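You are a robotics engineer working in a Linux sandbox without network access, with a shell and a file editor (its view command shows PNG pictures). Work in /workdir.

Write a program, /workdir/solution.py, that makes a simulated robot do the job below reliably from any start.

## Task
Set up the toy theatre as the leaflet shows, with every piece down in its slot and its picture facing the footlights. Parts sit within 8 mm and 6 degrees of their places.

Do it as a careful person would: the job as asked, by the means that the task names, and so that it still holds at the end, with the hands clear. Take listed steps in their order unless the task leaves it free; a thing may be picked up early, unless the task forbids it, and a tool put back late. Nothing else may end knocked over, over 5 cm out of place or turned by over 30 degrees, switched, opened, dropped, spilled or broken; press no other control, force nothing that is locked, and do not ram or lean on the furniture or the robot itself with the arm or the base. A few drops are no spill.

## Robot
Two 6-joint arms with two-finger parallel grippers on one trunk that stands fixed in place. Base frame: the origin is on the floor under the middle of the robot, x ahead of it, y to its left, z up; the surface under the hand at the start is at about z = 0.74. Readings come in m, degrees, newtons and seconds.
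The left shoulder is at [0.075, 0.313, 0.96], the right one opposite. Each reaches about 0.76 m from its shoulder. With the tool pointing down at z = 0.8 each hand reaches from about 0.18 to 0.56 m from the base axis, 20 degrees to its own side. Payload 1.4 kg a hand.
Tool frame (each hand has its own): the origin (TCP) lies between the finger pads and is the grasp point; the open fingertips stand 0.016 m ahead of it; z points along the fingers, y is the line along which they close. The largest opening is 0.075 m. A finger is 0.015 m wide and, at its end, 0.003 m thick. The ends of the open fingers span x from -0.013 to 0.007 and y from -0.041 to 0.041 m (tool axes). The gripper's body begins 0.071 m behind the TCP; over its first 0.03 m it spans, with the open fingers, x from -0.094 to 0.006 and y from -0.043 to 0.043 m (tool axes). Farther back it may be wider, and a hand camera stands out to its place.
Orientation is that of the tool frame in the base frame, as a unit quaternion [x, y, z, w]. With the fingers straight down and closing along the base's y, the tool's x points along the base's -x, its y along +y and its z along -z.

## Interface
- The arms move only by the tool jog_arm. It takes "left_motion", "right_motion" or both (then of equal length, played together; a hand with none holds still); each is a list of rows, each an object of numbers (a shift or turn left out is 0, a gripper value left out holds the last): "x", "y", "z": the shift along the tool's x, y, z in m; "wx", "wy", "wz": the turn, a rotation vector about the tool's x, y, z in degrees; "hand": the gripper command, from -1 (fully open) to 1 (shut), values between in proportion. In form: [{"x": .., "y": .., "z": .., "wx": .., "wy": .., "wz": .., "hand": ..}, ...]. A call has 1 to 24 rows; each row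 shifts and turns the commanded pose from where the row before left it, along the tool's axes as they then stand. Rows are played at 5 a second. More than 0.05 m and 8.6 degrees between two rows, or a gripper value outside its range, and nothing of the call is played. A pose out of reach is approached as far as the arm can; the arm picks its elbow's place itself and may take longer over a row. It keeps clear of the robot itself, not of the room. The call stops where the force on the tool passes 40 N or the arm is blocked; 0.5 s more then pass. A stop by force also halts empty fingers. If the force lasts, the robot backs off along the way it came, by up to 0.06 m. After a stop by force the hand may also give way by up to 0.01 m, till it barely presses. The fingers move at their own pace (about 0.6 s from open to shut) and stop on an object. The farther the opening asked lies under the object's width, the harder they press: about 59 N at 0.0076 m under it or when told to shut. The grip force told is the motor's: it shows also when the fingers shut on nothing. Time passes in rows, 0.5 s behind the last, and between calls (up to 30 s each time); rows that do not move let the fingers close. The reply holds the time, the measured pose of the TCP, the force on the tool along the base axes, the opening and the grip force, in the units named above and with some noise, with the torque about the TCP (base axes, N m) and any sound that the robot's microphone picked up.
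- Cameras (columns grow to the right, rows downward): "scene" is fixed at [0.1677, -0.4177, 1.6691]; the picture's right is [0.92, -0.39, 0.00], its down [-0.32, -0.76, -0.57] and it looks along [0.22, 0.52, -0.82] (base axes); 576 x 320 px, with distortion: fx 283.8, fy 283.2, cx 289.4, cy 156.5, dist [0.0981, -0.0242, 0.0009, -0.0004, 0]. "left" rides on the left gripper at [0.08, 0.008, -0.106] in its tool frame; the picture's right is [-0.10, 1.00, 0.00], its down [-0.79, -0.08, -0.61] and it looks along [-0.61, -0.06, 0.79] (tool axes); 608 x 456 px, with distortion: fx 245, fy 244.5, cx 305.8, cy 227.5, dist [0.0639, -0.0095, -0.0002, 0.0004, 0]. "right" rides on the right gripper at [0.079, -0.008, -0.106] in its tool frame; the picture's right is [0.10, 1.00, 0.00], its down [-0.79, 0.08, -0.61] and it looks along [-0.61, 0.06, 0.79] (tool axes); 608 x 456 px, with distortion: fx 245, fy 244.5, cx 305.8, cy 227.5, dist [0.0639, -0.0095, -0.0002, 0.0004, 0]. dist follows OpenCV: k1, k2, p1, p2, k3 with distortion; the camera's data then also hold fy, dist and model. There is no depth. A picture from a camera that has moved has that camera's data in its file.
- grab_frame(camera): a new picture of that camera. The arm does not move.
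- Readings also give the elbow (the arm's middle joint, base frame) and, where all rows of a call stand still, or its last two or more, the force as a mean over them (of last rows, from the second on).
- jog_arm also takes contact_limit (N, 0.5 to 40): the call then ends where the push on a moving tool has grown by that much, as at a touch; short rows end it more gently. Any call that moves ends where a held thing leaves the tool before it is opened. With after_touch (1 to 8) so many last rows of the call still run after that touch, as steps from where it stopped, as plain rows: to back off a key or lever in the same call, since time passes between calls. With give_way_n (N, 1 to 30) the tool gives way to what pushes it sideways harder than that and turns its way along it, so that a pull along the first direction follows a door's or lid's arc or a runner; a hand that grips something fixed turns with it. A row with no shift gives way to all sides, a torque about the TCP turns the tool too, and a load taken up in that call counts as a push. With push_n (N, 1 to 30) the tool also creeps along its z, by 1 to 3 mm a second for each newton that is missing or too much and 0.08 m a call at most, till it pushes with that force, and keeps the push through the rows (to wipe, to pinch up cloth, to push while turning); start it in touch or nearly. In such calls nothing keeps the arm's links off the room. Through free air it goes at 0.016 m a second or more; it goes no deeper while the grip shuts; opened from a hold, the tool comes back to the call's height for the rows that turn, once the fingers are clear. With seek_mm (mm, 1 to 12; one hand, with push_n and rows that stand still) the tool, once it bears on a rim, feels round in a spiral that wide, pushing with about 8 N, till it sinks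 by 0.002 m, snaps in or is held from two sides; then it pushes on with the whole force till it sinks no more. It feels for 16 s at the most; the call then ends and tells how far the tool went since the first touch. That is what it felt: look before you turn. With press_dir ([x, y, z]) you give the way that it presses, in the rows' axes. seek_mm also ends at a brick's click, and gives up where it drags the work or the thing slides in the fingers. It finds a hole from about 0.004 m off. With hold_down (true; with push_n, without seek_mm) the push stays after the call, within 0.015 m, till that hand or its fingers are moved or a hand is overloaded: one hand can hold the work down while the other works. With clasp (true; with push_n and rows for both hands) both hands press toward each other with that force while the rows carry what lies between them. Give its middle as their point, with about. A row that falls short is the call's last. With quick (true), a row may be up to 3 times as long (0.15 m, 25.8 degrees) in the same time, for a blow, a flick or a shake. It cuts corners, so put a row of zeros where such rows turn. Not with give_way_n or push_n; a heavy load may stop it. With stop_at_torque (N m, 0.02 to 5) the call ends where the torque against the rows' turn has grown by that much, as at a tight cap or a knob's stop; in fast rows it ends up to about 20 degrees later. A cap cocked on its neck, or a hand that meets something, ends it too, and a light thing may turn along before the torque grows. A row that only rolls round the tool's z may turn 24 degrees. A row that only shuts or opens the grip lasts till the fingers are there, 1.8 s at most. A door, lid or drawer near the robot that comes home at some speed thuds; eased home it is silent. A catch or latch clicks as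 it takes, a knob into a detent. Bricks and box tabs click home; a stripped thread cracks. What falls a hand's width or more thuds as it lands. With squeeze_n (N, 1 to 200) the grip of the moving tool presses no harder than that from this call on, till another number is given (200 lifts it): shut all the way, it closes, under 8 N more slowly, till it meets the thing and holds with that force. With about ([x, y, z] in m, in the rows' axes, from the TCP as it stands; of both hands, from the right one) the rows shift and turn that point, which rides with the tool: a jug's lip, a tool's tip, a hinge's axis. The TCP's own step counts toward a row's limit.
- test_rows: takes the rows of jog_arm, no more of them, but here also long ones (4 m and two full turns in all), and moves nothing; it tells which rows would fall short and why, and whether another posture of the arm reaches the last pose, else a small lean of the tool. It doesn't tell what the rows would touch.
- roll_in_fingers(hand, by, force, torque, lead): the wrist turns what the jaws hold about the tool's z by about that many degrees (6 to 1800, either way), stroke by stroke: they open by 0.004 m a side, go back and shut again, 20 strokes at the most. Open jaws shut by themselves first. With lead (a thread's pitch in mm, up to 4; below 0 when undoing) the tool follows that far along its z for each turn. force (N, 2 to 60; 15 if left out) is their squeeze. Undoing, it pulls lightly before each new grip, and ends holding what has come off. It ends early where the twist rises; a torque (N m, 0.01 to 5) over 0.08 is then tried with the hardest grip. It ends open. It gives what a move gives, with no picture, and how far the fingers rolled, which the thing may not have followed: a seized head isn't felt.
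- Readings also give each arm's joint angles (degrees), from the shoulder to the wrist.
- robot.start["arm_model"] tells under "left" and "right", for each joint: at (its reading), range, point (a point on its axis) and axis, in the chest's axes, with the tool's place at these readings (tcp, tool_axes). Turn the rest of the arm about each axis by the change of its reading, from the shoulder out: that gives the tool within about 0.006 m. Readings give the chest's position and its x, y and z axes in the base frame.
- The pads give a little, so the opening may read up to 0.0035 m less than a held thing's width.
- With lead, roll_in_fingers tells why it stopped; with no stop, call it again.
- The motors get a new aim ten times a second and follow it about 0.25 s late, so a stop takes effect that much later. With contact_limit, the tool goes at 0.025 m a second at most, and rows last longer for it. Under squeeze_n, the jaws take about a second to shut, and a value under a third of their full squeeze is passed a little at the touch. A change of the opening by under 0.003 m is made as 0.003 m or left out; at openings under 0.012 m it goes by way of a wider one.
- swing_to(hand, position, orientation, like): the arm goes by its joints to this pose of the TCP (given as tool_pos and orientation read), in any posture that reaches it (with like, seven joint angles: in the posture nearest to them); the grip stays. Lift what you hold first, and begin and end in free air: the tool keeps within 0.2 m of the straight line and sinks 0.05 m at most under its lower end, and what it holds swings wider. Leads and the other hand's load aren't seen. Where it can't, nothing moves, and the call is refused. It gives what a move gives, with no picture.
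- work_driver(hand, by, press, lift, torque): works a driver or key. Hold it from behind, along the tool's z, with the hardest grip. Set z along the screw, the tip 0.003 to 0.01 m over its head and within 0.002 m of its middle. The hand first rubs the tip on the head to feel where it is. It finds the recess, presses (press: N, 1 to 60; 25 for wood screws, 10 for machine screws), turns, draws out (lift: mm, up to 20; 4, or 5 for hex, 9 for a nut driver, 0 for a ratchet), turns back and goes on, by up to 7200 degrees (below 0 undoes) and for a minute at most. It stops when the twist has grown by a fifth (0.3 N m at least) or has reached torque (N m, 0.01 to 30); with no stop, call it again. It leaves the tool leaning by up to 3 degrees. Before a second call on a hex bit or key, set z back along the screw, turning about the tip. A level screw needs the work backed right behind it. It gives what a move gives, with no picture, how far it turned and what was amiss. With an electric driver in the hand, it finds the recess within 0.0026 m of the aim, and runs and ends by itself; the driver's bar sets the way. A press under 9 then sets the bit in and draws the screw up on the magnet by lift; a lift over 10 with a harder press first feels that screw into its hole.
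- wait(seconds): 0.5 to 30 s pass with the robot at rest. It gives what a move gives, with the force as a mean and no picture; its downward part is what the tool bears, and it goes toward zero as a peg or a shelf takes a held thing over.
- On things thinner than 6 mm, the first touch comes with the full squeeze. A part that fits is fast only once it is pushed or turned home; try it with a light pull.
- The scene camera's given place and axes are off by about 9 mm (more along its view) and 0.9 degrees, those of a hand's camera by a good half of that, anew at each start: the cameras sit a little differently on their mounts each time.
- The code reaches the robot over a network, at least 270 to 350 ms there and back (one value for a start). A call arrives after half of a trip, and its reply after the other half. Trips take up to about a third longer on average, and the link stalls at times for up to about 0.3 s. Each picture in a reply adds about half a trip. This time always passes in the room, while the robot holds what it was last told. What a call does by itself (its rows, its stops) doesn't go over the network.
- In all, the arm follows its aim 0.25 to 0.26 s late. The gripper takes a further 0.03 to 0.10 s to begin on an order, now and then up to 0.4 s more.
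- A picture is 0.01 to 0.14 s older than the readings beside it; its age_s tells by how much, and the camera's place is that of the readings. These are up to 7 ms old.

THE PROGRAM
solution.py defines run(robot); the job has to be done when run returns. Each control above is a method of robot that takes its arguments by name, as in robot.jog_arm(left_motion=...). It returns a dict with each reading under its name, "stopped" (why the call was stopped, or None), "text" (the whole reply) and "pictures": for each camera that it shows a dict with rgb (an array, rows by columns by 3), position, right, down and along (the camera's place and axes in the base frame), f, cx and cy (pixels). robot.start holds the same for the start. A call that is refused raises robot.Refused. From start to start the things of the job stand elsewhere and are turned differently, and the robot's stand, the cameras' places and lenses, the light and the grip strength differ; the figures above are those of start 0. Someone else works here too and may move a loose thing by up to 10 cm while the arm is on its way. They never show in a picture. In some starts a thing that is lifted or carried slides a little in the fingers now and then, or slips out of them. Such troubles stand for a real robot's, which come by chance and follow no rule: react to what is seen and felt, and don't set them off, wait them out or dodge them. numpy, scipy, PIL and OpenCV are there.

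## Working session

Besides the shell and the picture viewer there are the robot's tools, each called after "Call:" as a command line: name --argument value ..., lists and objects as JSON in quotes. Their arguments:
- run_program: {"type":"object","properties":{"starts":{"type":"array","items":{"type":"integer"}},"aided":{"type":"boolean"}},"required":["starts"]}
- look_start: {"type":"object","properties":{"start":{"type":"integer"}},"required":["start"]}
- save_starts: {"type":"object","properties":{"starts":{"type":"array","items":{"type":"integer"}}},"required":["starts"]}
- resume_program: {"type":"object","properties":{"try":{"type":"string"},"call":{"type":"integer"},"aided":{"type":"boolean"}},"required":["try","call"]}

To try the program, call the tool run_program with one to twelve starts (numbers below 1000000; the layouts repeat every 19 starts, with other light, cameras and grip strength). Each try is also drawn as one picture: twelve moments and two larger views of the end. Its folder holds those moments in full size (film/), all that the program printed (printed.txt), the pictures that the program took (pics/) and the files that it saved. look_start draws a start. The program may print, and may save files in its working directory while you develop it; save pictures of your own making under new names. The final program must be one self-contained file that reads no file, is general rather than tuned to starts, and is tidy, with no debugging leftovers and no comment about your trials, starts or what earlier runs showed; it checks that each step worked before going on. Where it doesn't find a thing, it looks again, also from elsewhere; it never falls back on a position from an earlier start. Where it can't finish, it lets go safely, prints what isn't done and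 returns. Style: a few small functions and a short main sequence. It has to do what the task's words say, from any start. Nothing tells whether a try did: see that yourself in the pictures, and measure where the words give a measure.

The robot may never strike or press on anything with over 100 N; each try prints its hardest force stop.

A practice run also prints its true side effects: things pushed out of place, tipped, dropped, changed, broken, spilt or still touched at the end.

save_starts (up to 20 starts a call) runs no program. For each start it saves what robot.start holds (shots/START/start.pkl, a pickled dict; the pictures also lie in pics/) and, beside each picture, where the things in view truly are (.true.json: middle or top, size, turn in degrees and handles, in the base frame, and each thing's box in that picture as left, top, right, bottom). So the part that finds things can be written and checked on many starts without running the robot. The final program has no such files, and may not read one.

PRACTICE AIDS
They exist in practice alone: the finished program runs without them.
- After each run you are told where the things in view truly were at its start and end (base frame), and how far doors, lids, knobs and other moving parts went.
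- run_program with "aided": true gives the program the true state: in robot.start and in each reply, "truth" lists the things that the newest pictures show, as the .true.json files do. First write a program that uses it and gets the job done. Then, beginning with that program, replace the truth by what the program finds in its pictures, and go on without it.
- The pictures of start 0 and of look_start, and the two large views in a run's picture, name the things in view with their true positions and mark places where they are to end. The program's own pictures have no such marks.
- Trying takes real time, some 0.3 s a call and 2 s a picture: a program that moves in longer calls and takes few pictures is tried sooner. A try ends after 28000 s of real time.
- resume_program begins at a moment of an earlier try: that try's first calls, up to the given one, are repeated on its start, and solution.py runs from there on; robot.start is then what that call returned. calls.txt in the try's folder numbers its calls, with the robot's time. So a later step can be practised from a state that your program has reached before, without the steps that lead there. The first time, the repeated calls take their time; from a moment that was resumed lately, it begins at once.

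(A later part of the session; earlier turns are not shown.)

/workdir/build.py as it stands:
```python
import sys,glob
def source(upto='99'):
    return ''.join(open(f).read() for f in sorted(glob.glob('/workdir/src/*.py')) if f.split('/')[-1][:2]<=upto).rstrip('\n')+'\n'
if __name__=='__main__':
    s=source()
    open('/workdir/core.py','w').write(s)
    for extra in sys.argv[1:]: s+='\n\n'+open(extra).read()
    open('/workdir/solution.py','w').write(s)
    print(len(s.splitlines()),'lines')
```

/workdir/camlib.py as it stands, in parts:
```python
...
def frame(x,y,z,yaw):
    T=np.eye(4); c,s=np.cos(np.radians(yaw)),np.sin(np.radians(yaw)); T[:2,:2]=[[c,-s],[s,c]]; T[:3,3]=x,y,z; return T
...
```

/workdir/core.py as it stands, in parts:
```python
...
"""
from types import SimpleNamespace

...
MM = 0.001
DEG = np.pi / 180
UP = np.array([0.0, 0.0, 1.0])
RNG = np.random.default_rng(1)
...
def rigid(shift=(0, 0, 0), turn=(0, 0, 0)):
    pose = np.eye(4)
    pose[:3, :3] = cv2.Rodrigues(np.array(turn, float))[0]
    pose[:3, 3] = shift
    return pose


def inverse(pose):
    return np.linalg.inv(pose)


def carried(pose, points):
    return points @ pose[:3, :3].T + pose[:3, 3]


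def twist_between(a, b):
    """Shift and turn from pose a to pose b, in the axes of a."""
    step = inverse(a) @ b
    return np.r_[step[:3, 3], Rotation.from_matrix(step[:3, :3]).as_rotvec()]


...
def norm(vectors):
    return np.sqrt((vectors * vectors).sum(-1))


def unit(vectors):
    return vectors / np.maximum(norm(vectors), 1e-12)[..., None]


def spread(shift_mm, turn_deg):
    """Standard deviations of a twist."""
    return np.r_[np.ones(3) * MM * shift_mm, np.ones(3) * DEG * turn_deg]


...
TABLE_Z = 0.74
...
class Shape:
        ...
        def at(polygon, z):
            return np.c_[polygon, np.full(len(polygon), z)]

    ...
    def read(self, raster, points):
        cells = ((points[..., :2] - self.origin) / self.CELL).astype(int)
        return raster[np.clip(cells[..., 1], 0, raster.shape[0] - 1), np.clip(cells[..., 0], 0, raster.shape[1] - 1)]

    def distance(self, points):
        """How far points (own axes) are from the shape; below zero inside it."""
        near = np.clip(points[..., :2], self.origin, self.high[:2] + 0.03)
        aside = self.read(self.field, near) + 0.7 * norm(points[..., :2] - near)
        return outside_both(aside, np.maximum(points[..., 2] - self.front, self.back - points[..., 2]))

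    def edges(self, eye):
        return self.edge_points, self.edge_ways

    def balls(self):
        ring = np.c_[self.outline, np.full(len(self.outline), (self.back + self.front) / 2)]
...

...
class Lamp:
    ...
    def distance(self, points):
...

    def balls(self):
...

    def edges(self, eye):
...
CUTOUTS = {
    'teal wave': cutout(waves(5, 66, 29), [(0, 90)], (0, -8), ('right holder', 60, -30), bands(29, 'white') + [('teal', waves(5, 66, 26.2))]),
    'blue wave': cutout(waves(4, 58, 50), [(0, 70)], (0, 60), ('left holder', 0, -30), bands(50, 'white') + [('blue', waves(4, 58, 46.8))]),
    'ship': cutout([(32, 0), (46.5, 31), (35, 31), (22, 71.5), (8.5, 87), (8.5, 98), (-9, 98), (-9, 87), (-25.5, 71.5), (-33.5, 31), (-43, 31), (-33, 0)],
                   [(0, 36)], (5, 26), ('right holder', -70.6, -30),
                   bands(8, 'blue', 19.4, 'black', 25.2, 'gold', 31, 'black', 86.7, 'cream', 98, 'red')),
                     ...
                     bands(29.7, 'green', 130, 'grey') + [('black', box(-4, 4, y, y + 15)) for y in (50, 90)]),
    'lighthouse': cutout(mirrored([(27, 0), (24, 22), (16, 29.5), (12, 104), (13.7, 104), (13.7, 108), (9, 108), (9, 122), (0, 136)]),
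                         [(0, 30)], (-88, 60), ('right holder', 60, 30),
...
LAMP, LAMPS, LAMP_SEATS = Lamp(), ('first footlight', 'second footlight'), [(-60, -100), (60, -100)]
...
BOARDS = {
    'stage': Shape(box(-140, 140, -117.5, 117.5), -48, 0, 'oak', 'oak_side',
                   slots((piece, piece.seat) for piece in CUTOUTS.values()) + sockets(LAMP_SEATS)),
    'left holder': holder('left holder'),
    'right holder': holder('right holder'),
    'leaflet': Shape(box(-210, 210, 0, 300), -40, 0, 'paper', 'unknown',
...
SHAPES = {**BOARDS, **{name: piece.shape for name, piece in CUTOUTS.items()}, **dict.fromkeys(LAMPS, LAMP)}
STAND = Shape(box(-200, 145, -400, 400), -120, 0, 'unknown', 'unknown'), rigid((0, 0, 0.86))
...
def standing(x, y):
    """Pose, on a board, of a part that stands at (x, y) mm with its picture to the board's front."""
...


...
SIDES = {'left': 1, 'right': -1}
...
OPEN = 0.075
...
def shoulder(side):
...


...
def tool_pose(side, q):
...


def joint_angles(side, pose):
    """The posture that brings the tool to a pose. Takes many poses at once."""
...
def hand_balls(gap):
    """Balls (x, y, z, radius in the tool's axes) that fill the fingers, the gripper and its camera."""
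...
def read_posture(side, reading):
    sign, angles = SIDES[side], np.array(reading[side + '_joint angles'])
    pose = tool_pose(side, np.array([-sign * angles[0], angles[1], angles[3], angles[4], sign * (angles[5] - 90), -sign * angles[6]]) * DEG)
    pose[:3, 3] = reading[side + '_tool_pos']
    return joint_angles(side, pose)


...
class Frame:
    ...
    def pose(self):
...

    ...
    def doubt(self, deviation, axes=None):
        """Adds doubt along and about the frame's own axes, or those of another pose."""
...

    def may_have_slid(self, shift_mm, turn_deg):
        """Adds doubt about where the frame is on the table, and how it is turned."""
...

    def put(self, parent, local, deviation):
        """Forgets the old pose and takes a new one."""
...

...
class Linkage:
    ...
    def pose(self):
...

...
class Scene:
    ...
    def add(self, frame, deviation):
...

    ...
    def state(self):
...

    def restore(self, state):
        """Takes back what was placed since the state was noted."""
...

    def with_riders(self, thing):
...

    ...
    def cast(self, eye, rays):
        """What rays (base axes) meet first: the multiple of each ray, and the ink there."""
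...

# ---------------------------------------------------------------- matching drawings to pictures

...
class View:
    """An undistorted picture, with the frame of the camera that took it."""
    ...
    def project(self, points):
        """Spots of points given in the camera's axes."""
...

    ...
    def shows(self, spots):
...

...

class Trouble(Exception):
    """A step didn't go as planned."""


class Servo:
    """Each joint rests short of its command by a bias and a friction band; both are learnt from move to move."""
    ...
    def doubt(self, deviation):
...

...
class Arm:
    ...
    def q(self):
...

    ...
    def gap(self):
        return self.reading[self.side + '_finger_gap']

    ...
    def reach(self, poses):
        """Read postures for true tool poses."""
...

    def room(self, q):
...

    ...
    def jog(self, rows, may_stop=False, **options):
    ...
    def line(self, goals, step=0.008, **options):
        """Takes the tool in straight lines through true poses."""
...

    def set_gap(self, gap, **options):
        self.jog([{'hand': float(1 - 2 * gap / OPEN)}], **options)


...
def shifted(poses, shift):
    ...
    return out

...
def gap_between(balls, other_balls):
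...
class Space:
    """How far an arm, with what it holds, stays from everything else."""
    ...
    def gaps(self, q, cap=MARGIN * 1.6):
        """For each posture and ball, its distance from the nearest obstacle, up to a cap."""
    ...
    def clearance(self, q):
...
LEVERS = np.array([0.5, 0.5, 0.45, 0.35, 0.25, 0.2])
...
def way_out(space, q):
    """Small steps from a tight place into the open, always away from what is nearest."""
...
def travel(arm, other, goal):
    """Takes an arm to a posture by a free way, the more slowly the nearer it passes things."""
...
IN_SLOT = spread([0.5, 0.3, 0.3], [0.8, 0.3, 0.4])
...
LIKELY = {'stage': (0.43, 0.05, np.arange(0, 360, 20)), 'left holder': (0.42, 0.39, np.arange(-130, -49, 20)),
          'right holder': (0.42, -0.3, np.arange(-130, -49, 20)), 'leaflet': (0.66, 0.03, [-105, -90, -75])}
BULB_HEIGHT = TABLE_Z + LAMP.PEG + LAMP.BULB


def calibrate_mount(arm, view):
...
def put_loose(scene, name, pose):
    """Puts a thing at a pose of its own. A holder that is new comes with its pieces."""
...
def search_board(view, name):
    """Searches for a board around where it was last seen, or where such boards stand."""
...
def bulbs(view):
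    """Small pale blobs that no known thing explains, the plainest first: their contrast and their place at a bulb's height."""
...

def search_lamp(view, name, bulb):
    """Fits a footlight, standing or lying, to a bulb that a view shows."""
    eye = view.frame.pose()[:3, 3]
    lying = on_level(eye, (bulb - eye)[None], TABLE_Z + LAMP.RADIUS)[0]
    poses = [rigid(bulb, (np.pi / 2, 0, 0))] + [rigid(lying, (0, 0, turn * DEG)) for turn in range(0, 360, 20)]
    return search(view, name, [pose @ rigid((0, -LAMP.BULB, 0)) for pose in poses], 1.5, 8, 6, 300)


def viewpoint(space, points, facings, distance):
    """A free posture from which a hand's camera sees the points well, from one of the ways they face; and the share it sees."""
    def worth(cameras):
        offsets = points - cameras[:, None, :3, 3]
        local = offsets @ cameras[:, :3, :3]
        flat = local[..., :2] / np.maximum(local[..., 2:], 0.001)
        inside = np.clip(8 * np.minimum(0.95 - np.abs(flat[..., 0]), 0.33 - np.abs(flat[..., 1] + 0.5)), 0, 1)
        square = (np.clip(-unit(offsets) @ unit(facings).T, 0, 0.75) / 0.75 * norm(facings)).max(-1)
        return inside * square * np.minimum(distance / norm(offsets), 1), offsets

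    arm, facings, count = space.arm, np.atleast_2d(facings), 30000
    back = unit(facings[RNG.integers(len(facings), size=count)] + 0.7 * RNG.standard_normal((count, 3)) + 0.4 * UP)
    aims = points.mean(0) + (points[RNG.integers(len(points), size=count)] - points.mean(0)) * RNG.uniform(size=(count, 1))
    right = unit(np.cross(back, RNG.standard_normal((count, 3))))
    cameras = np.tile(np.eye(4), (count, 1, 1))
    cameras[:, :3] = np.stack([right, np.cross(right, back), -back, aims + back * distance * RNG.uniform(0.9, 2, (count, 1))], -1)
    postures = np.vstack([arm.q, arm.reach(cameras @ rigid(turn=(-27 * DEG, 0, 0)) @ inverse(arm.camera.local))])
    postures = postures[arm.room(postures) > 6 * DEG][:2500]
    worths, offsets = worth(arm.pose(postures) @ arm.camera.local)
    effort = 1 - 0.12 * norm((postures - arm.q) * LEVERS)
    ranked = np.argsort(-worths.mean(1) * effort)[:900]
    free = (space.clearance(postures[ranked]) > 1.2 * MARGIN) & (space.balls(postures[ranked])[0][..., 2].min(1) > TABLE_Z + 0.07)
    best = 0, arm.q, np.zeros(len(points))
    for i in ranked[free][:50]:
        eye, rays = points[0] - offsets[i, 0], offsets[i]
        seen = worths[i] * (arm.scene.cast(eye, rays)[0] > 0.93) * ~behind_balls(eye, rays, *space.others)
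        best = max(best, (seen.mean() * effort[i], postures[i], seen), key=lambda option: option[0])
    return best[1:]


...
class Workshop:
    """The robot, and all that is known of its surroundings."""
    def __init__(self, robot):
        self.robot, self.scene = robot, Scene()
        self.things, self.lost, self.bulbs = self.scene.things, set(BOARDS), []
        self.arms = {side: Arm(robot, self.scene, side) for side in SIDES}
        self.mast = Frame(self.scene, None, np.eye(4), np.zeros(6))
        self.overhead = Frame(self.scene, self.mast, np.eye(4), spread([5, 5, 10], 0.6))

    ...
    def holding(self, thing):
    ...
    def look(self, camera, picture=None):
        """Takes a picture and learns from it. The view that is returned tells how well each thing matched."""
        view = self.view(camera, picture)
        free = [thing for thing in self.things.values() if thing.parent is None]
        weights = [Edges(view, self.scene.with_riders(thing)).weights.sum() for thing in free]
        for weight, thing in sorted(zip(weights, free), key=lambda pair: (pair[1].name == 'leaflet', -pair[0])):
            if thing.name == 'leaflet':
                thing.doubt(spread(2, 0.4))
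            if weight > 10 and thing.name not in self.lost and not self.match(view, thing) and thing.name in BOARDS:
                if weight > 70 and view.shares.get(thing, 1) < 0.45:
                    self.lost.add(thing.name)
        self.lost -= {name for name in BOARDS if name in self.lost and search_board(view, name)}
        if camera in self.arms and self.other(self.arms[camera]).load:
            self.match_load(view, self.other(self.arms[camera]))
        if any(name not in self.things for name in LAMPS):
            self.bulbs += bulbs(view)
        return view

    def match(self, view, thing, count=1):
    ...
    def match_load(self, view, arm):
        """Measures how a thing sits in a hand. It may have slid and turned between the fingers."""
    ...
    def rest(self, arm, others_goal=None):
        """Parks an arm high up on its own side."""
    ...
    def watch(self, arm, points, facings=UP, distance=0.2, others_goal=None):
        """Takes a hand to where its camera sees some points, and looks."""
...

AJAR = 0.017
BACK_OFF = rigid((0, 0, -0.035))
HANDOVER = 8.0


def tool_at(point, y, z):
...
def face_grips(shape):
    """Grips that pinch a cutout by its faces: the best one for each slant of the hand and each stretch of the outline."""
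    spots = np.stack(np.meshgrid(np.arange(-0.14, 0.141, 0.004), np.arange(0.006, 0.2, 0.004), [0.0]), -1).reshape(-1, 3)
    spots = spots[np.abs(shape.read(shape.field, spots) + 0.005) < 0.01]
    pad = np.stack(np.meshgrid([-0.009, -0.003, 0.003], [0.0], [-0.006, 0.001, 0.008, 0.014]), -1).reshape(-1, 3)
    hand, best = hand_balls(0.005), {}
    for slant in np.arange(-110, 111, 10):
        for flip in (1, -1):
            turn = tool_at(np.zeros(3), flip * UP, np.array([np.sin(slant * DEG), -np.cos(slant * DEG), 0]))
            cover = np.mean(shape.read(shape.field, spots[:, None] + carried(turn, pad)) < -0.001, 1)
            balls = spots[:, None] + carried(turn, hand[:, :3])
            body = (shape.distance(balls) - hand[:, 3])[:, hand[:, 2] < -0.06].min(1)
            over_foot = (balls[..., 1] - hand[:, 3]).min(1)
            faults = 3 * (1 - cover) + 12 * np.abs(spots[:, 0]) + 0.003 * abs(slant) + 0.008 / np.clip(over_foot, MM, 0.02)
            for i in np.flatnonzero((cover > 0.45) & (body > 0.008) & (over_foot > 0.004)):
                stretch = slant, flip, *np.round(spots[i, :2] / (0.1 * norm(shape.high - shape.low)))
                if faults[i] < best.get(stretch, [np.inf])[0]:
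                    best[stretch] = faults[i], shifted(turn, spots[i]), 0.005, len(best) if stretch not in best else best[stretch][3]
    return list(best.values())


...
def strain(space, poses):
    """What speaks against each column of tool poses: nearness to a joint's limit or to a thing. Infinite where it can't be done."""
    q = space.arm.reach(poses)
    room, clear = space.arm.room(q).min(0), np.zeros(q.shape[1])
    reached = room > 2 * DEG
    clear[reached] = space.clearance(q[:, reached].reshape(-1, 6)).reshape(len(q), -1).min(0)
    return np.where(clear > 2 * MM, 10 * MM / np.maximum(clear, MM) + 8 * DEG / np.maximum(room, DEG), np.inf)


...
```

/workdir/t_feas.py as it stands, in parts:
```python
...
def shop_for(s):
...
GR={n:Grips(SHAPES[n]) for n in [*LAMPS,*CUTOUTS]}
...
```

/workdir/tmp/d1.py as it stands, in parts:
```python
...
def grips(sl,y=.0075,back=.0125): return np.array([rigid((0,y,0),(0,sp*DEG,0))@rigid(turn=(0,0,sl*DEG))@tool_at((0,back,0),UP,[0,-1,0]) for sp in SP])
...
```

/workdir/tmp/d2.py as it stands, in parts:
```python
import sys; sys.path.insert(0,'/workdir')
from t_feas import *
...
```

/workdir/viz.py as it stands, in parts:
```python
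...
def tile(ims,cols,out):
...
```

```bash
cd /workdir && cat > tmp/d3.py <<'E'
import sys; sys.path.insert(0,'/workdir')
from t_feas import *
np.set_printoptions(linewidth=250, suppress=True, precision=0)
for s,n,where in ((4,'arch','pick'),(6,'arch','pick'),(18,'arch','pick'),(7,'castle','seat'),(7,'lighthouse','seat'),(7,'sky','seat')):
    shop=shop_for(s)
    for m in LAMPS: shop.things.pop(m,None)
    for m in CUTOUTS:
        if m==n: break
        shop.things[m].put(shop.things['stage'],standing(*CUTOUTS[m].seat),IN_SLOT)
    th=shop.things[n]; P=th.pose() if where=='pick' else shop.things['stage'].pose()@standing(*CUTOUTS[n].seat)
    print(s,n,P[:3,3]*1000,np.arctan2(P[1,0],P[0,0])/DEG)
    for side,arm in shop.arms.items():
        T=P@GR[n].poses; q=arm.reach(np.array([T,shifted(T,UP*.03),T@BACK_OFF])); room=arm.room(q).min(0); sp=Space(arm,None,.022,without=th)
        c=sp.clearance(q.reshape(-1,6)).reshape(3,-1).min(0)
        for i in np.argsort(-np.minimum(c*1000,room/DEG))[:3]:
            g=sp.gaps(q[:,i]); k=np.unravel_index(g.argmin(),g.shape); G=GR[n].poses[i]
            print('  ',side,G[:2,3]*1000,round(np.arctan2(G[0,2],-G[1,2])/DEG),G[2,1],q[0,i]/DEG,'room',round(room[i]/DEG,1),'clear',round(c[i]*1000,1),k,sp.balls(q[:,i])[0][k]*1000)
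E
time OPENBLAS_NUM_THREADS=1 python3 tmp/d3.py | sed 's/np.int64//g'
```

```text
4 arch [ 549. -256.  772.] -74.0
   left [-124.  122.] 50 -1.0 [-39.  58.  49.  29. -26.  24.] room 13.5 clear -1.6 ((0), (57)) [473.   8. 901.]
   left [-124.  158.] 60 -1.0 [-37.  49.  63.  13. -31.  20.] room 30.2 clear -2.6 ((0), (57)) [473.   7. 910.]
   left [-124.  158.] 50 -1.0 [-39.  58.  40.  38. -26.  24.] room -2.7 clear 3.5 ((0), (57)) [473.   8. 937.]
   right [-108.  118.] 0 1.0 [ 23.  54.  46.  80.   0. -83.] room -2.0 clear 8.6 ((0), (48)) [497. -76. 972.]
   right [-112.  118.] 10 -1.0 [ 17.  53.  48.  80. -10.  91.] room -2.1 clear 18.5 ((0), (57)) [487. -41. 992.]
   right [-124.  122.] -10 1.0 [ 21.  53.  46.  80.  10. -84.] room -2.6 clear 14.6 ((0), (36)) [521. -77. 957.]
6 arch [ 555. -320.  772.] -78.0
   left [-52. 150.] 40 -1.0 [-47.  74.  14.  57. -19.  25.] room -14.2 clear 1.1 ((0), (40)) [ 482. -127.  955.]
   left [-124.  158.] 40 -1.0 [-43.  72.  14.  60. -21.  28.] room -14.2 clear -9.3 ((0), (31)) [ 493. -117.  950.]
   left [-16. 146.] 40 -1.0 [-48.  75.  14.  55. -19.  24.] room -14.2 clear 13.8 ((2), (40)) [ 475. -127.  969.]
   right [-108.  118.] 0 1.0 [ 16.  52.  49.  78.   0. -86.] room 0.3 clear 17.4 ((0), (48)) [ 516. -137.  972.]
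   right [-124.  118.] 0 1.0 [ 17.  53.  49.  79.   0. -85.] room -0.3 clear 9.4 ((0), (48)) [ 513. -122.  972.]
   right [-112.  118.] 10 -1.0 [  9.  52.  49.  79. -10.  87.] room -0.4 clear 18.4 ((0), (57)) [ 509. -102.  992.]
18 arch [ 535. -203.  772.] -79.0
   left [-32. 178.] 80 -1.0 [-36.  53.  69. -18. -42.   9.] room 37.8 clear -6.2 ((2), (57)) [497.  -6. 886.]
   left [-32. 174.] 70 -1.0 [-37.  55.  56.   5. -39.  17.] room 22.5 clear -7.7 ((2), (57)) [495.   2. 913.]
   left [-52. 174.] 80 -1.0 [-34.  50.  76. -22. -44.  10.] room 37.6 clear -9.7 ((2), (57)) [493.  14. 882.]
   right [124. 166.] 30 -1.0 [  2.  59.  27.  90. -30.  80.] room -14.2 clear 40.0 ((0), (0)) [ 547. -330.  926.]
   right [124. 158.] 10 -1.0 [ -4.  66.  14.  98. -10.  74.] room -14.2 clear 40.0 ((0), (0)) [ 538. -325.  914.]
   right [124. 170.] 20 1.0 [  9.  55.  38.  86. -20. -93.] room -14.2 clear 40.0 ((0), (0)) [ 573. -329.  932.]
7 castle [ 576. -144.  788.] -87.0
   left [-12. 114.] 70 -1.0 [-30.  72.  31.  20. -52.  28.] room -9.9 clear -1.1 ((0), (57)) [567.  12. 857.]
   left [-12.  86.] 70 -1.0 [-30.  73.  36.  15. -52.  28.] room 2.8 clear -11.7 ((0), (57)) [567.  12. 829.]
   left [-12.  90.] 70 -1.0 [-30.  73.  36.  16. -52.  28.] room 1.8 clear -11.7 ((0), (57)) [567.  12. 833.]
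   right [-12.  42.] -40 -1.0 [ 3. 73. 38. 69. 40. 90.] room 2.3 clear -4.2 ((2), (47)) [ 548. -269.  869.]
   right [-12.  30.] -40 -1.0 [ 3. 74. 39. 67. 40. 90.] room 4.4 clear -4.2 ((2), (47)) [ 548. -269.  857.]
   right [12. 30.] -20 -1.0 [ 5. 72. 35. 73. 20. 92.] room -3.0 clear -4.3 ((2), (47)) [ 548. -272.  901.]
7 lighthouse [566.  32. 788.] -87.0
   left [12. 98.] 30 1.0 [ -18.   64.   38.   66.  -28. -113.] room -1.2 clear -0.9 ((2), (48)) [560. 147. 948.]
   left [ 0. 94.] 30 1.0 [ -16.   63.   42.   65.  -28. -112.] room 5.4 clear -6.0 ((0), (48)) [561. 141. 914.]
   left [  0. 110.] 30 1.0 [ -16.   63.   38.   68.  -28. -112.] room -2.4 clear -6.0 ((0), (48)) [561. 141. 930.]
   right [  0. 110.] -50 -1.0 [ 19.  70.  35.  56.  47. 114.] room -1.6 clear -5.7 ((2), (48)) [ 574. -108.  913.]
   right [  4. 126.] -60 -1.0 [ 17.  66.  47.  44.  57. 117.] room 0.7 clear -10.2 ((2), (48)) [ 574. -113.  904.]
   right [ 0. 94.] -50 -1.0 [ 19.  71.  38.  53.  47. 114.] room 3.8 clear -12.2 ((0), (44)) [538. -68. 892.]
7 sky [607. -54. 788.] -87.0
   left [-104.  106.] 70 -1.0 [-12.  62.  49.  35. -65.  53.] room 15.8 clear 15.9 ((0), (16)) [588.  48. 915.]
   left [-104.   90.] 70 -1.0 [-12.  63.  51.  32. -65.  53.] room 16.8 clear 14.7 ((0), (16)) [588.  48. 899.]
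   left [-60. 146.] 80 -1.0 [-14.  58.  59.   4. -70.  29.] room 11.2 clear 13.9 ((0), (24)) [583.  37. 942.]
   right [ 56. 146.] -70 1.0 [  5.  75.  14.  86.  70. -84.] room -14.2 clear 3.9 ((2), (0)) [ 575. -133.  925.]
   right [ 76. 146.] -70 1.0 [  3.  75.  14.  91.  70. -90.] room -14.2 clear 1.6 ((0), (0)) [ 582. -121.  916.]
   right [  8. 150.] -70 1.0 [ 10.  74.  14.  74.  69. -70.] room -14.2 clear 18.9 ((1), (57)) [ 584. -211.  912.]
real	0m3.121s
user	0m2.990s
sys	0m0.111s
```

```bash
cd /workdir && cat > src/80_grips.py <<'E'


# ---------------------------------------------------------------- choosing grips

AJAR = 0.017
BACK_OFF = rigid((0, 0, -0.035))
REGRIP = 8.0


def tool_at(point, y, z):
    pose = rigid(point)
    pose[:3, :3] = np.c_[np.cross(y, z), y, z]
    return pose


def face_grips(shape):
    """Grips that pinch a cutout by its faces: the best one for each slant of the hand and each stretch of the outline."""
    spots = np.stack(np.meshgrid(np.arange(-0.14, 0.141, 0.004), np.arange(0.006, 0.2, 0.004), [0.0]), -1).reshape(-1, 3)
    spots = spots[np.abs(shape.read(shape.field, spots) + 0.005) < 0.01]
    pad = np.stack(np.meshgrid([-0.009, -0.003, 0.003], [0.0], [-0.006, 0.001, 0.008, 0.014]), -1).reshape(-1, 3)
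    hand, best = hand_balls(0.005), {}
    for slant, flip in product(range(-110, 111, 10), (1, -1)):
        turn = tool_at(np.zeros(3), flip * UP, np.array([np.sin(slant * DEG), -np.cos(slant * DEG), 0]))
        cover = np.mean(shape.read(shape.field, spots[:, None] + carried(turn, pad)) < -0.001, 1)
        balls = spots[:, None] + carried(turn, hand[:, :3])
        body = (shape.distance(balls) - hand[:, 3])[:, hand[:, 2] < -0.06].min(1)
        over_foot = (balls[..., 1] - hand[:, 3]).min(1)
        faults = 3 * (1 - cover) + 12 * np.abs(spots[:, 0]) + 0.003 * abs(slant) + 0.008 / np.clip(over_foot, MM, 0.02)
        for i in sorted(np.flatnonzero((cover > 0.45) & (body > 0.008) & (over_foot > 0.004)), key=lambda i: -faults[i]):
            best[(slant, flip, *np.round(10 * spots[i, :2] / norm(shape.high - shape.low)))] = shifted(turn, spots[i]), faults[i]
    return [(pose, fault, 0.005, kind) for kind, (pose, fault) in enumerate(best.values())]


def lamp_grips():
    """Grips that take a footlight by its barrel or else by its bulb. Those that differ only in their bearing are of one kind."""
    kinds = [(slant, 0.0075, 0.0125, 0.01 * abs(slant), 2 * LAMP.RADIUS) for slant in (*range(-80, -35, 5), *range(-30, 81, 10))]
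    kinds += [(slant, LAMP.BULB, 0.011, 4 + 0.01 * abs(slant), 2 * LAMP.BULB_RADIUS) for slant in range(-45, 46, 15)]
    return [(rigid((0, height, 0), (0, bearing * DEG, 0)) @ rigid(turn=(0, 0, slant * DEG)) @ tool_at((0, back, 0), UP, [0, -1, 0]), fault, width, kind)
            for kind, (slant, height, back, fault, width) in enumerate(kinds) for bearing in range(0, 360, 15)]


class Part:
    """Something to be seated: its place on the stage, and the grips (tool poses in its own axes) that it can be held by."""

    def __init__(self, name, place):
        self.name, self.shape, self.seat = name, SHAPES[name], standing(*place)
        self.is_lamp, self.depth = self.shape is LAMP, -self.shape.low[1]
        self.grips, self.faults, self.widths, self.kinds = map(np.array, zip(*(lamp_grips() if self.is_lamp else face_grips(self.shape))))
        self.points = self.shape.balls()[0]
        self.feet = self.points[self.points[:, 1] < self.points[:, 1].min() + MM]

    def seats(self):
        return np.array([self.seat @ rigid(turn=(0, turn * DEG, 0)) for turn in range(0, 360 if self.is_lamp else 1, 10)])

    def distrust(self, grip):
        """Makes a grip that has led to trouble, and those like it, less likely to be chosen again."""
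        self.faults += 3 * ((norm(self.grips[:, :3, 3] - grip[:3, 3]) < 0.02) & (self.grips[:, :3, 2] @ grip[:3, 2] > 0.96))

    def handover_costs(self, grip):
        """For each grip, the cost of taking it while the other hand has the given one."""
        hand = hand_balls(0.005 + AJAR)
        theirs = hand[:, :3] @ np.swapaxes(self.grips[:, :3, :3], 1, 2) + self.grips[:, None, :3, 3]
        gaps = (cdist(theirs.reshape(-1, 3), carried(grip, hand[:, :3])) - hand[:, 3]).min(1)
        gaps = (gaps.reshape(len(theirs), -1) - hand[:, 3]).min(1)
        return np.where(gaps > 0.012, REGRIP + 0.04 / np.clip(gaps, MM, 0.05), np.inf)

    @cached_property
    def all_handover_costs(self):
        return np.array([self.handover_costs(grip) for grip in self.grips])


def strain(space, poses):
    """What speaks against each column of tool poses: nearness to a joint's limit or to a thing. Infinite where it can't be done."""
    q = space.arm.reach(poses)
    room, clear = space.arm.room(q).min(0), np.zeros(q.shape[1])
    reached = room > 2 * DEG
    clear[reached] = space.clearance(q[:, reached].reshape(-1, 6)).reshape(len(q), -1).min(0)
    return np.where(clear > 1.5 * MM, 10 * MM / np.maximum(clear, MM) + 8 * DEG / np.maximum(room, DEG), np.inf)


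def working_strain(arm, part, tools):
    """The strain of taking a part, or of leaving it, with the tool at each of these poses."""
    space = Space(arm, None, part.widths.max() + AJAR, without=arm.scene.things[part.name])
    return strain(space, np.array([tools, shifted(tools, UP * (part.depth + 0.008)), tools @ BACK_OFF]))


def taking_costs(shop, part, pose):
    """For each arm and grip, the cost of taking a part from a pose."""
    return np.array([working_strain(arm, part, pose @ part.grips) + part.faults for arm in shop.arms.values()])


def seating_costs(shop, part):
    """For each arm and grip, the cost of seating a part with it."""
    costs = np.full((2, part.kinds.max() + 1), np.inf)
    for row, arm in zip(costs, shop.arms.values()):
        np.minimum.at(row, part.kinds, working_strain(arm, part, shop.things['stage'].pose() @ part.seat @ part.grips))
    return costs[:, part.kinds]


def with_regrip(part, costs):
    """Seating costs if the grip may be changed once more: a cutout is handed over, a footlight is laid down and taken anew."""
    if part.is_lamp:
        return np.minimum(costs, 2 * REGRIP + np.where(part.grips[:, 1, 2] > -0.6, 0, np.inf))
    return np.minimum(costs, (part.all_handover_costs + (part.faults + costs[::-1])[:, None]).min(2))


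def first_grip(shop, part):
    """The cost of the cheapest way from where a part is to its seat, and the arm and the index of the grip that it begins with."""
    taking, onward = taking_costs(shop, part, shop.things[part.name].pose()), seating_costs(shop, part)
    for regrips in (1, 2):
        if (taking + onward).min() > regrips * REGRIP + 4:
            onward = with_regrip(part, onward)
    side, index = np.unravel_index(np.argmin(taking + onward), taking.shape)
    return (taking + onward).min(), list(shop.arms.values())[side], index


def next_grip(shop, arm, part):
    """The cost of seating a held cutout by way of the other hand, and the index of that hand's grip."""
    row, onward = 1 - list(shop.arms.values()).index(arm), seating_costs(shop, part)
    handing = part.handover_costs(inverse(arm.load.local)) + part.faults
    if (handing + onward[row]).min() > 2 * REGRIP:
        onward = with_regrip(part, onward)
    return (handing + onward[row]).min(), np.argmin(handing + onward[row])


def random_poses(low, high, turns):
    poses = np.tile(np.eye(4), (len(turns), 1, 1))
    poses[:, :3, :3], poses[:, :3, 3] = turns.as_matrix(), RNG.uniform(low, high, (len(turns), 3))
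    return poses


def meeting(giver, taker, grip):
    """A posture in which one arm holds a thing out so that the other can take it with this grip."""
    thing = giver.load
    tools = random_poses((0.22, -0.25, 0.88), (0.5, 0.25, 1.2), Rotation.from_quat(RNG.standard_normal((40000, 4))))
    ways = [np.array([poses, poses @ BACK_OFF]) for poses in (tools, tools @ thing.local @ grip)]
    postures = [arm.reach(way) for arm, way in zip((giver, taker), ways)]
    room = np.minimum(giver.room(postures[0]), taker.room(postures[1])).min(0)
    good = np.argsort(-room)[:min(250, (room > 5 * DEG).sum())]
    spaces = Space(giver), Space(taker, None, 0.005 + AJAR, without=thing)
    costs = sum(3 * strain(space, way[:, good]) for space, way in zip(spaces, ways)) + norm((postures[0][0, good] - giver.q) * LEVERS)
    for i in good[np.argsort(costs)][:np.isfinite(costs).sum()]:
        (mine, radii), theirs = giver.balls(postures[0][:, i]), taker.balls(postures[1][:, i], 0.005 + AJAR)
        hand = len(hand_balls(0))
        radii = radii + 0.015 * (np.arange(len(radii)) >= hand)
        if gap_between((mine.reshape(-1, 3), np.tile(radii, 2)), (theirs[0].reshape(-1, 3), np.tile(theirs[1], 2))) > 0.008:
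            return postures[0][0, i]
    raise Trouble('the hands have no place to meet')
E
cat > src/85_finding.py <<'E'


# ---------------------------------------------------------------- finding things

AROUND = unit(np.array([(np.cos(turn), np.sin(turn), 1.1) for turn in np.arange(6) * np.pi / 3]))


def survey(shop):
    """Looks over the table with both hands. The turns of the wrists also show how the arms stand off their readings."""
    for arm in shop.arms.values():
        for swing, roll in SIDES[arm.side] * np.array([(-45, -60), (-10, -80), (15, 30)]):
            shop.go(arm, np.array([swing, -8, 95, 80, 0, roll]) * DEG)
            shop.look(arm.side)
        shop.rest(arm)


def find_boards(shop):
    """Makes sure that it is known where the stage and the holders stand."""
    for attempt in range(3):
        if shop.lost - {'leaflet'}:
            shop.look('scene')
        for arm in shop.arms.values():
            for name in sorted(shop.lost - {'leaflet'}):
                if arm.load is None and name in shop.lost:
                    last = shop.things[name].pose()[:2, 3] if name in shop.things else LIKELY[name][:2]
                    shop.watch(arm, np.r_[last, 0.8] + RNG.uniform(-0.15, 0.15, (20, 3)) * [1, 1, 0], AROUND[attempt * 2], 0.35)
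    if shop.lost - {'leaflet'}:
        raise Trouble(f'not found: {", ".join(shop.lost)}')


def free_arm_near(shop, point):
    return min((arm for arm in shop.arms.values() if arm.load is None), key=lambda arm: norm(shoulder(arm.side) - point))


def find_lamp(shop, name):
    """Takes a close look at whatever may be a bulb, and then at the parts of the table that no picture has shown."""
    for _ in range(14):
        known = [shop.things[other].pose()[:2, 3] for other in LAMPS if other in shop.things]
        shop.bulbs = [(contrast, place) for contrast, place in shop.bulbs if all(norm(place[:2] - other) > 0.04 for other in known)]
        contrast, place = max(shop.bulbs, key=lambda bulb: bulb[0], default=(0, None))
        if contrast > 0.25 or (contrast and len(shop.unseen) < 10):
            view = shop.watch(free_arm_near(shop, place), place + np.array([[0, 0, 0], [0, 0, -0.015]]), AROUND, 0.17)
            found = any(search_lamp(view, name, bulb) for _, bulb in bulbs(view) if norm(bulb - place) < 0.05)
            shop.bulbs = [bulb for bulb in shop.bulbs if norm(bulb[1] - place) > 0.03]
            if found:
                return
        else:
            if not len(shop.unseen):
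                shop.unseen = TABLE_SPOTS
            distances = cdist(shop.unseen, shop.unseen)
            distances = distances[np.argmax((distances < 0.12).sum(1))]
            spots, shop.unseen = shop.unseen[distances < 0.12], shop.unseen[distances > 0.04]
            shop.watch(free_arm_near(shop, spots[0]), spots, AROUND, 0.3)
    raise Trouble(f'the {name} was not found')


def examine(shop, arm, part, pose, others_goal=None):
    """Looks closely at a part that is, or will be, at a pose; at its picture if that can be seen."""
    normal = pose[:3, 2]
    facings = unit(AROUND - 0.4 * UP) if part.is_lamp else np.array([normal, -0.6 * normal])
    return shop.watch(arm, carried(pose, part.points[::1 + len(part.points) // 40]), facings, 0.15 + 0.3 * norm(part.shape.high), others_goal)


def confirm(shop, view, thing):
    """Goes on only if the view shows a thing where it is thought to be. If not, it counts as lost."""
    root = thing.parent if isinstance(thing.parent, Frame) else thing
    if view.shares.get(root, 0) < 0.6 and (root in view.shares or shop.look('scene').shares.get(root, 0) < 0.6):
        if not shop.holding(root):
            shop.lose(root)
        raise Trouble(f'the {root.name} is not seen where it should be')
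E
cat > src/90_actions.py <<'E'


# ---------------------------------------------------------------- handling things

TAPS = np.array([(0, 0), (0, 0), (0, 1.5), (0, -1.5), (1.5, 0), (-1.5, 0), (0, 3), (0, -3)]) * MM
IN_HAND = spread([1.2, 0.2, 1.2], [0.3, 1.2, 0.3])


def near(shop, arm, tool):
    """Brings an arm to the open space that is nearest to a tool pose."""
    q = arm.reach(tool)
    if arm.room(q) < 0:
        raise Trouble(f'a place is beyond the {arm.side} arm')
    shop.go(arm, way_out(Space(arm, shop.other(arm) if shop.other(arm).load else None), q)[0][-1])


def grasp(shop, arm, part, index):
    """Shuts a hand on a part, and returns the grip as it came out."""
    thing, grip = shop.things[part.name], part.grips[index]
    arm.set_gap(part.widths[index] + AJAR)
    near(shop, arm, thing.pose() @ grip @ BACK_OFF)
    view = shop.look(arm.side)
    if not shop.holding(thing):
        confirm(shop, view, thing)
    travel(arm, shop.other(arm), arm.reach(thing.pose() @ grip @ BACK_OFF))
    arm.line(thing.pose() @ grip @ rigid((0, 0, -0.02)))
    shop.look(arm.side)
    arm.line(thing.pose() @ grip, 0.005)
    arm.set_gap(0)
    if abs(arm.gap + MM - part.widths[index]) > 2.2 * MM:
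        arm.release()
        confirm(shop, shop.look(arm.side), thing)
        raise Trouble(f'the fingers missed the {part.name}')
    miss = twist_between(thing.pose() @ grip, arm.pose()) * [1, 0, 1, 0, 1, 0]
    return grip @ rigid(miss[:3], miss[3:])


def hold(arm, thing, grip):
    thing.put(arm.link, inverse(grip), spread(0, 2 * (thing.shape is LAMP)))
    thing.doubt(IN_HAND, arm.pose())
    arm.load = thing
    arm.servo.doubt(0.15 * DEG)


def take(shop, part):
    cost, arm, index = first_grip(shop, part)
    if np.isinf(cost):
        raise Trouble(f'the {part.name} cannot be reached')
    with part.trying(part.grips[index]):
        hold(arm, shop.things[part.name], grasp(shop, arm, part, index))
        arm.line(shifted(arm.pose(), UP * (part.depth + 0.008)), 0.004, free=False)


def hand_over(shop, giver, part, index):
    thing, taker = giver.load, shop.other(giver)
    with part.trying(part.grips[index]):
        shop.go(giver, meeting(giver, taker, part.grips[index]))
        confirm(shop, examine(shop, taker, part, thing.pose()), thing)
        hold(taker, thing, grasp(shop, taker, part, index))
        giver.release()


def lay_down(shop, arm, part):
    """Lays a part on a free spot of the table; a footlight so that it can be taken up again with a grip that seats it."""
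    thing, count = arm.load, 4000
    tilts = np.c_[RNG.uniform(-np.pi, np.pi, (count, 2)), np.zeros(count)] if part.is_lamp else RNG.uniform(-np.pi, np.pi, (count, 3))
    poses = random_poses((0.2, -0.55, 0), (0.55, 0.55, 0), Rotation.from_euler('ZYX', tilts))
    lowest = -LAMP.RADIUS if part.is_lamp else (poses[:, 2, :3] @ part.points.T).min(1) - 0.004
    poses[:, 2, 3] = TABLE_Z + MM - lowest
    costs = working_strain(arm, part, poses @ inverse(thing.local)) + strain(Space(arm), shifted(poses @ inverse(thing.local), UP * 0.006)[None])
    costs += 40 * (poses[:, 2, :3] @ part.points.mean(0) - lowest)
    best = np.argsort(costs)[:40]
    if part.is_lamp:
        onward = seating_costs(shop, part)
        costs[best] += [min((taking_costs(shop, part, poses[i]) + onward).min(), 100) for i in best]
    pose = poses[min(best, key=lambda i: costs[i])]
    near(shop, arm, shifted(pose @ inverse(thing.local), UP * 0.015))
    shop.look(arm.side)
    arm.line([shifted(pose @ inverse(thing.local), UP * z) for z in (0.015, 0)], 0.004)
    put_loose(shop.scene, part.name, pose).may_have_slid(3, 6)
    arm.release()


def raised(shop, part):
    """How far the highest of a part's feet is over the bottom of its slot."""
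    off = inverse(shop.things['stage'].pose() @ part.seat) @ shop.things[part.name].pose()
    return (carried(off, part.feet) - part.feet)[:, 1].max()


def best_seat(shop, arm, part):
    """The cost of seating a held part with the present grip, and the pose on the stage that goes with it."""
    seats = part.seats()
    costs = working_strain(arm, part, shop.things['stage'].pose() @ seats @ inverse(arm.load.local))
    return costs.min(), seats[np.argmin(costs)]


def insert(shop, arm, part):
    """Lowers a held part into its slot, lightly, while the other hand watches. Where it meets the rim, it is lifted and tried again."""
    def tool(height, aside=(0, 0)):
        return stage.pose() @ rigid((*aside, height)) @ seat @ inverse(thing.local)

    thing, other, stage, seat = arm.load, shop.other(arm), shop.things['stage'], best_seat(shop, arm, part)[1]
    near(shop, arm, tool(part.depth + 0.008))
    confirm(shop, shop.look(arm.side), stage)
    confirm(shop, examine(shop, other, part, shifted(stage.pose() @ seat, UP * part.depth), arm.reach(tool(0))), thing)
    cost, seat = best_seat(shop, arm, part)
    if np.isinf(cost):
        return
    shop.go(arm, arm.reach(tool(part.depth + 0.008)))
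    for aside in TAPS:
        shop.look(other.side)
        confirm(shop, shop.look(arm.side), stage)
        arm.line([tool(part.depth + 0.004, aside), tool(part.depth - 0.01, aside)], 0.003, free=False)
        shop.look(other.side)
        if raised(shop, part) < part.depth - 0.0065:
            arm.line(tool(-MM), 0.003, free=False)
            if raised(shop, part) < 0.005:
                thing.put(stage, part.seat, IN_SLOT)
                return arm.release()
        arm.line(shifted(arm.pose(), UP * (part.depth + 0.008 - raised(shop, part))), 0.004, free=False)
    raise Trouble(f'the {part.name} does not go into its slot')


def is_seated(shop, part):
    """Measures where a part that was left on the stage has come to rest."""
    thing, stage = shop.things[part.name], shop.things['stage']
    arms = sorted(shop.arms.values(), key=lambda arm: -norm(arm.pose()[:3, 3] - thing.pose()[:3, 3]))
    for attempt, arm in enumerate(arms[:1] + arms[::-1]):
        thing.put(stage, part.seat, spread([1.5, 4, 1], 1.5))
        view = examine(shop, arm, part, thing.pose()) if attempt else shop.look(arm.side)
        confirm(shop, view, stage)
        if view.shares.get(thing, 0) > 0.65:
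            off = norm(carried(thing.local, part.points) - carried(part.seat, part.points))
            if raised(shop, part) > 0.004 or off.max() > 0.008:
                return False
            thing.put(stage, part.seat, IN_SLOT)
            return True
    shop.lose(thing)
    return False


# ---------------------------------------------------------------- bringing a board within reach

SLIDE_LIMIT, TURN_LIMIT = 0.042, 22


def awkwardness(shop, board, parts, enough=np.inf):
    """How far it goes beyond an easy reach to take the remaining parts from a board, or to seat them on it, each in its turn."""
    before, stage, total = shop.scene.state(), shop.things['stage'], 0
    for part in parts:
        thing = shop.things[part.name]
        if board in (stage, thing.parent) and total < enough:
            pose = stage.pose() @ part.seat if board is stage else thing.pose()
            total += np.clip(taking_costs(shop, part, pose).min() - part.faults.min() - 3.5, 0, 15)
        thing.parent, thing.local = stage, part.seat
    shop.scene.restore(before)
    return total


def sliding(start, goal, steps=4):
    way = twist_between(start, goal)
    return np.array([start @ rigid(way[:3] * t, way[3:] * t) for t in np.linspace(0, 1, steps)])


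def slides_freely(shop, board, goal):
    moving = shop.scene.with_riders(board)
    points = np.vstack([board.shape.edges(None)[0][::5]] + [carried(thing.local, thing.shape.balls()[0]) for thing in moving[1:]])
    solids = [(thing.shape, thing.pose()) for thing in shop.things.values() if thing not in moving] + [STAND]
    gaps = [min(shape.distance(carried(inverse(pose) @ step, points)).min() for shape, pose in solids) for step in sliding(board.pose(), goal)]
    return min(gaps) > min(gaps[0] - MM, 0.01)


def best_handle(shop, board, goal, parts):
    """The cost of sliding a board by a cutout that stands in it, with the arm, that part and the index of the grip."""
    way, options = twist_between(board.pose(), goal), [(np.inf,)]
    pull = np.r_[way[:2], 0.15 ** 2 * way[5]] / np.hypot(norm(way[:2]), 0.15 * way[5])
    for part, arm in product(parts, shop.arms.values()):
        thing = shop.things[part.name]
        if thing.parent is board and not part.is_lamp:
            tools = sliding(board.pose(), goal)[:, None] @ thing.local @ part.grips
            x, y, height = (thing.local @ part.grips)[:, :3, 3].T
            costs = part.faults / 3 + 60 * np.abs(pull[2] - x * pull[1] + y * pull[0]) + 40 * height
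            costs += strain(Space(arm, None, 0.005 + AJAR, without=thing), np.array([tools[0], tools[0] @ BACK_OFF]))
            before = shop.scene.state()
            board.local = goal
            costs += strain(Space(arm, None, 0.005 + AJAR, without=thing), np.array([tools[-1], tools[-1] @ BACK_OFF]))
            shop.scene.restore(before)
            options.append((costs.min(), arm, part, np.argmin(costs)))
    return min(options, key=lambda option: option[0])


def better_place(shop, board, parts, left):
    """A place close to a board's own from which its parts are easier to reach, and the handle to slide it by; or None."""
    start, home, best = board.pose(), shop.homes[board.name], None
    least = awkwardness(shop, board, left)
    shifts = [np.zeros(3)] + [size * SLIDE_LIMIT * np.array([-np.cos(a), np.sin(a), 0]) for size in (0.5, 1) for a in np.arange(-2, 3) * 35 * DEG]
    for shift, turn in product(shifts if least > 2 else [], np.array([0, -0.5, 0.5, -1, 1]) * TURN_LIMIT * DEG):
        goal = shifted(home @ rigid(turn=(0, 0, turn)), shift)
        if norm(twist_between(start, goal) * [1, 1, 0, 0, 0, 0.15]) > 0.01 and slides_freely(shop, board, goal):
            board.local = goal
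            cost = 1 + awkwardness(shop, board, left, least)
            board.local = start
            handle = best_handle(shop, board, goal, parts) if cost < least else (np.inf,)
            if cost + handle[0] / 4 < least:
                least, best = cost + handle[0] / 4, (goal, *handle[1:])
    return best


def slide(shop, board, goal, arm, part, index):
    """Slides a board over the table. The soft arm lags behind its aim, so the aim is carried on by what is still missing."""
    grasp(shop, arm, part, index)
    held, lead = inverse(board.pose()) @ arm.pose(), np.eye(4)
    try:
        for _ in range(3):
            arm.line(goal @ lead @ held, 0.003, free=False)
            x, y, _, _, _, turn = twist_between(board.pose(), arm.pose() @ inverse(held))
            board.local = board.local @ rigid((x, y, 0), (0, 0, turn))
            board.may_have_slid(6, 3)
            confirm(shop, shop.look(arm.side), board)
            x, y, _, _, _, turn = twist_between(board.pose(), goal)
            if np.hypot(x, y) < 0.004 and abs(turn) < 2.5 * DEG:
                break
            lead = lead @ rigid(0.7 * np.clip([x, y, 0], -0.015, 0.015), (0, 0, 0.7 * np.clip(turn, -8 * DEG, 8 * DEG)))
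    finally:
        arm.line(arm.pose(), free=False)
        arm.release()
        board.may_have_slid(2, 1)
    shop.look(arm.side)


def bring_within_reach(shop, parts, left):
    for name in ('stage', 'left holder', 'right holder'):
        plan = better_place(shop, shop.things[name], parts, left)
        if plan:
            with plan[2].trying(plan[2].grips[plan[3]]):
                slide(shop, shop.things[name], *plan)
E
cat > src/99_main.py <<'E'


# ---------------------------------------------------------------- the job

def share_out_sockets(shop, lamps):
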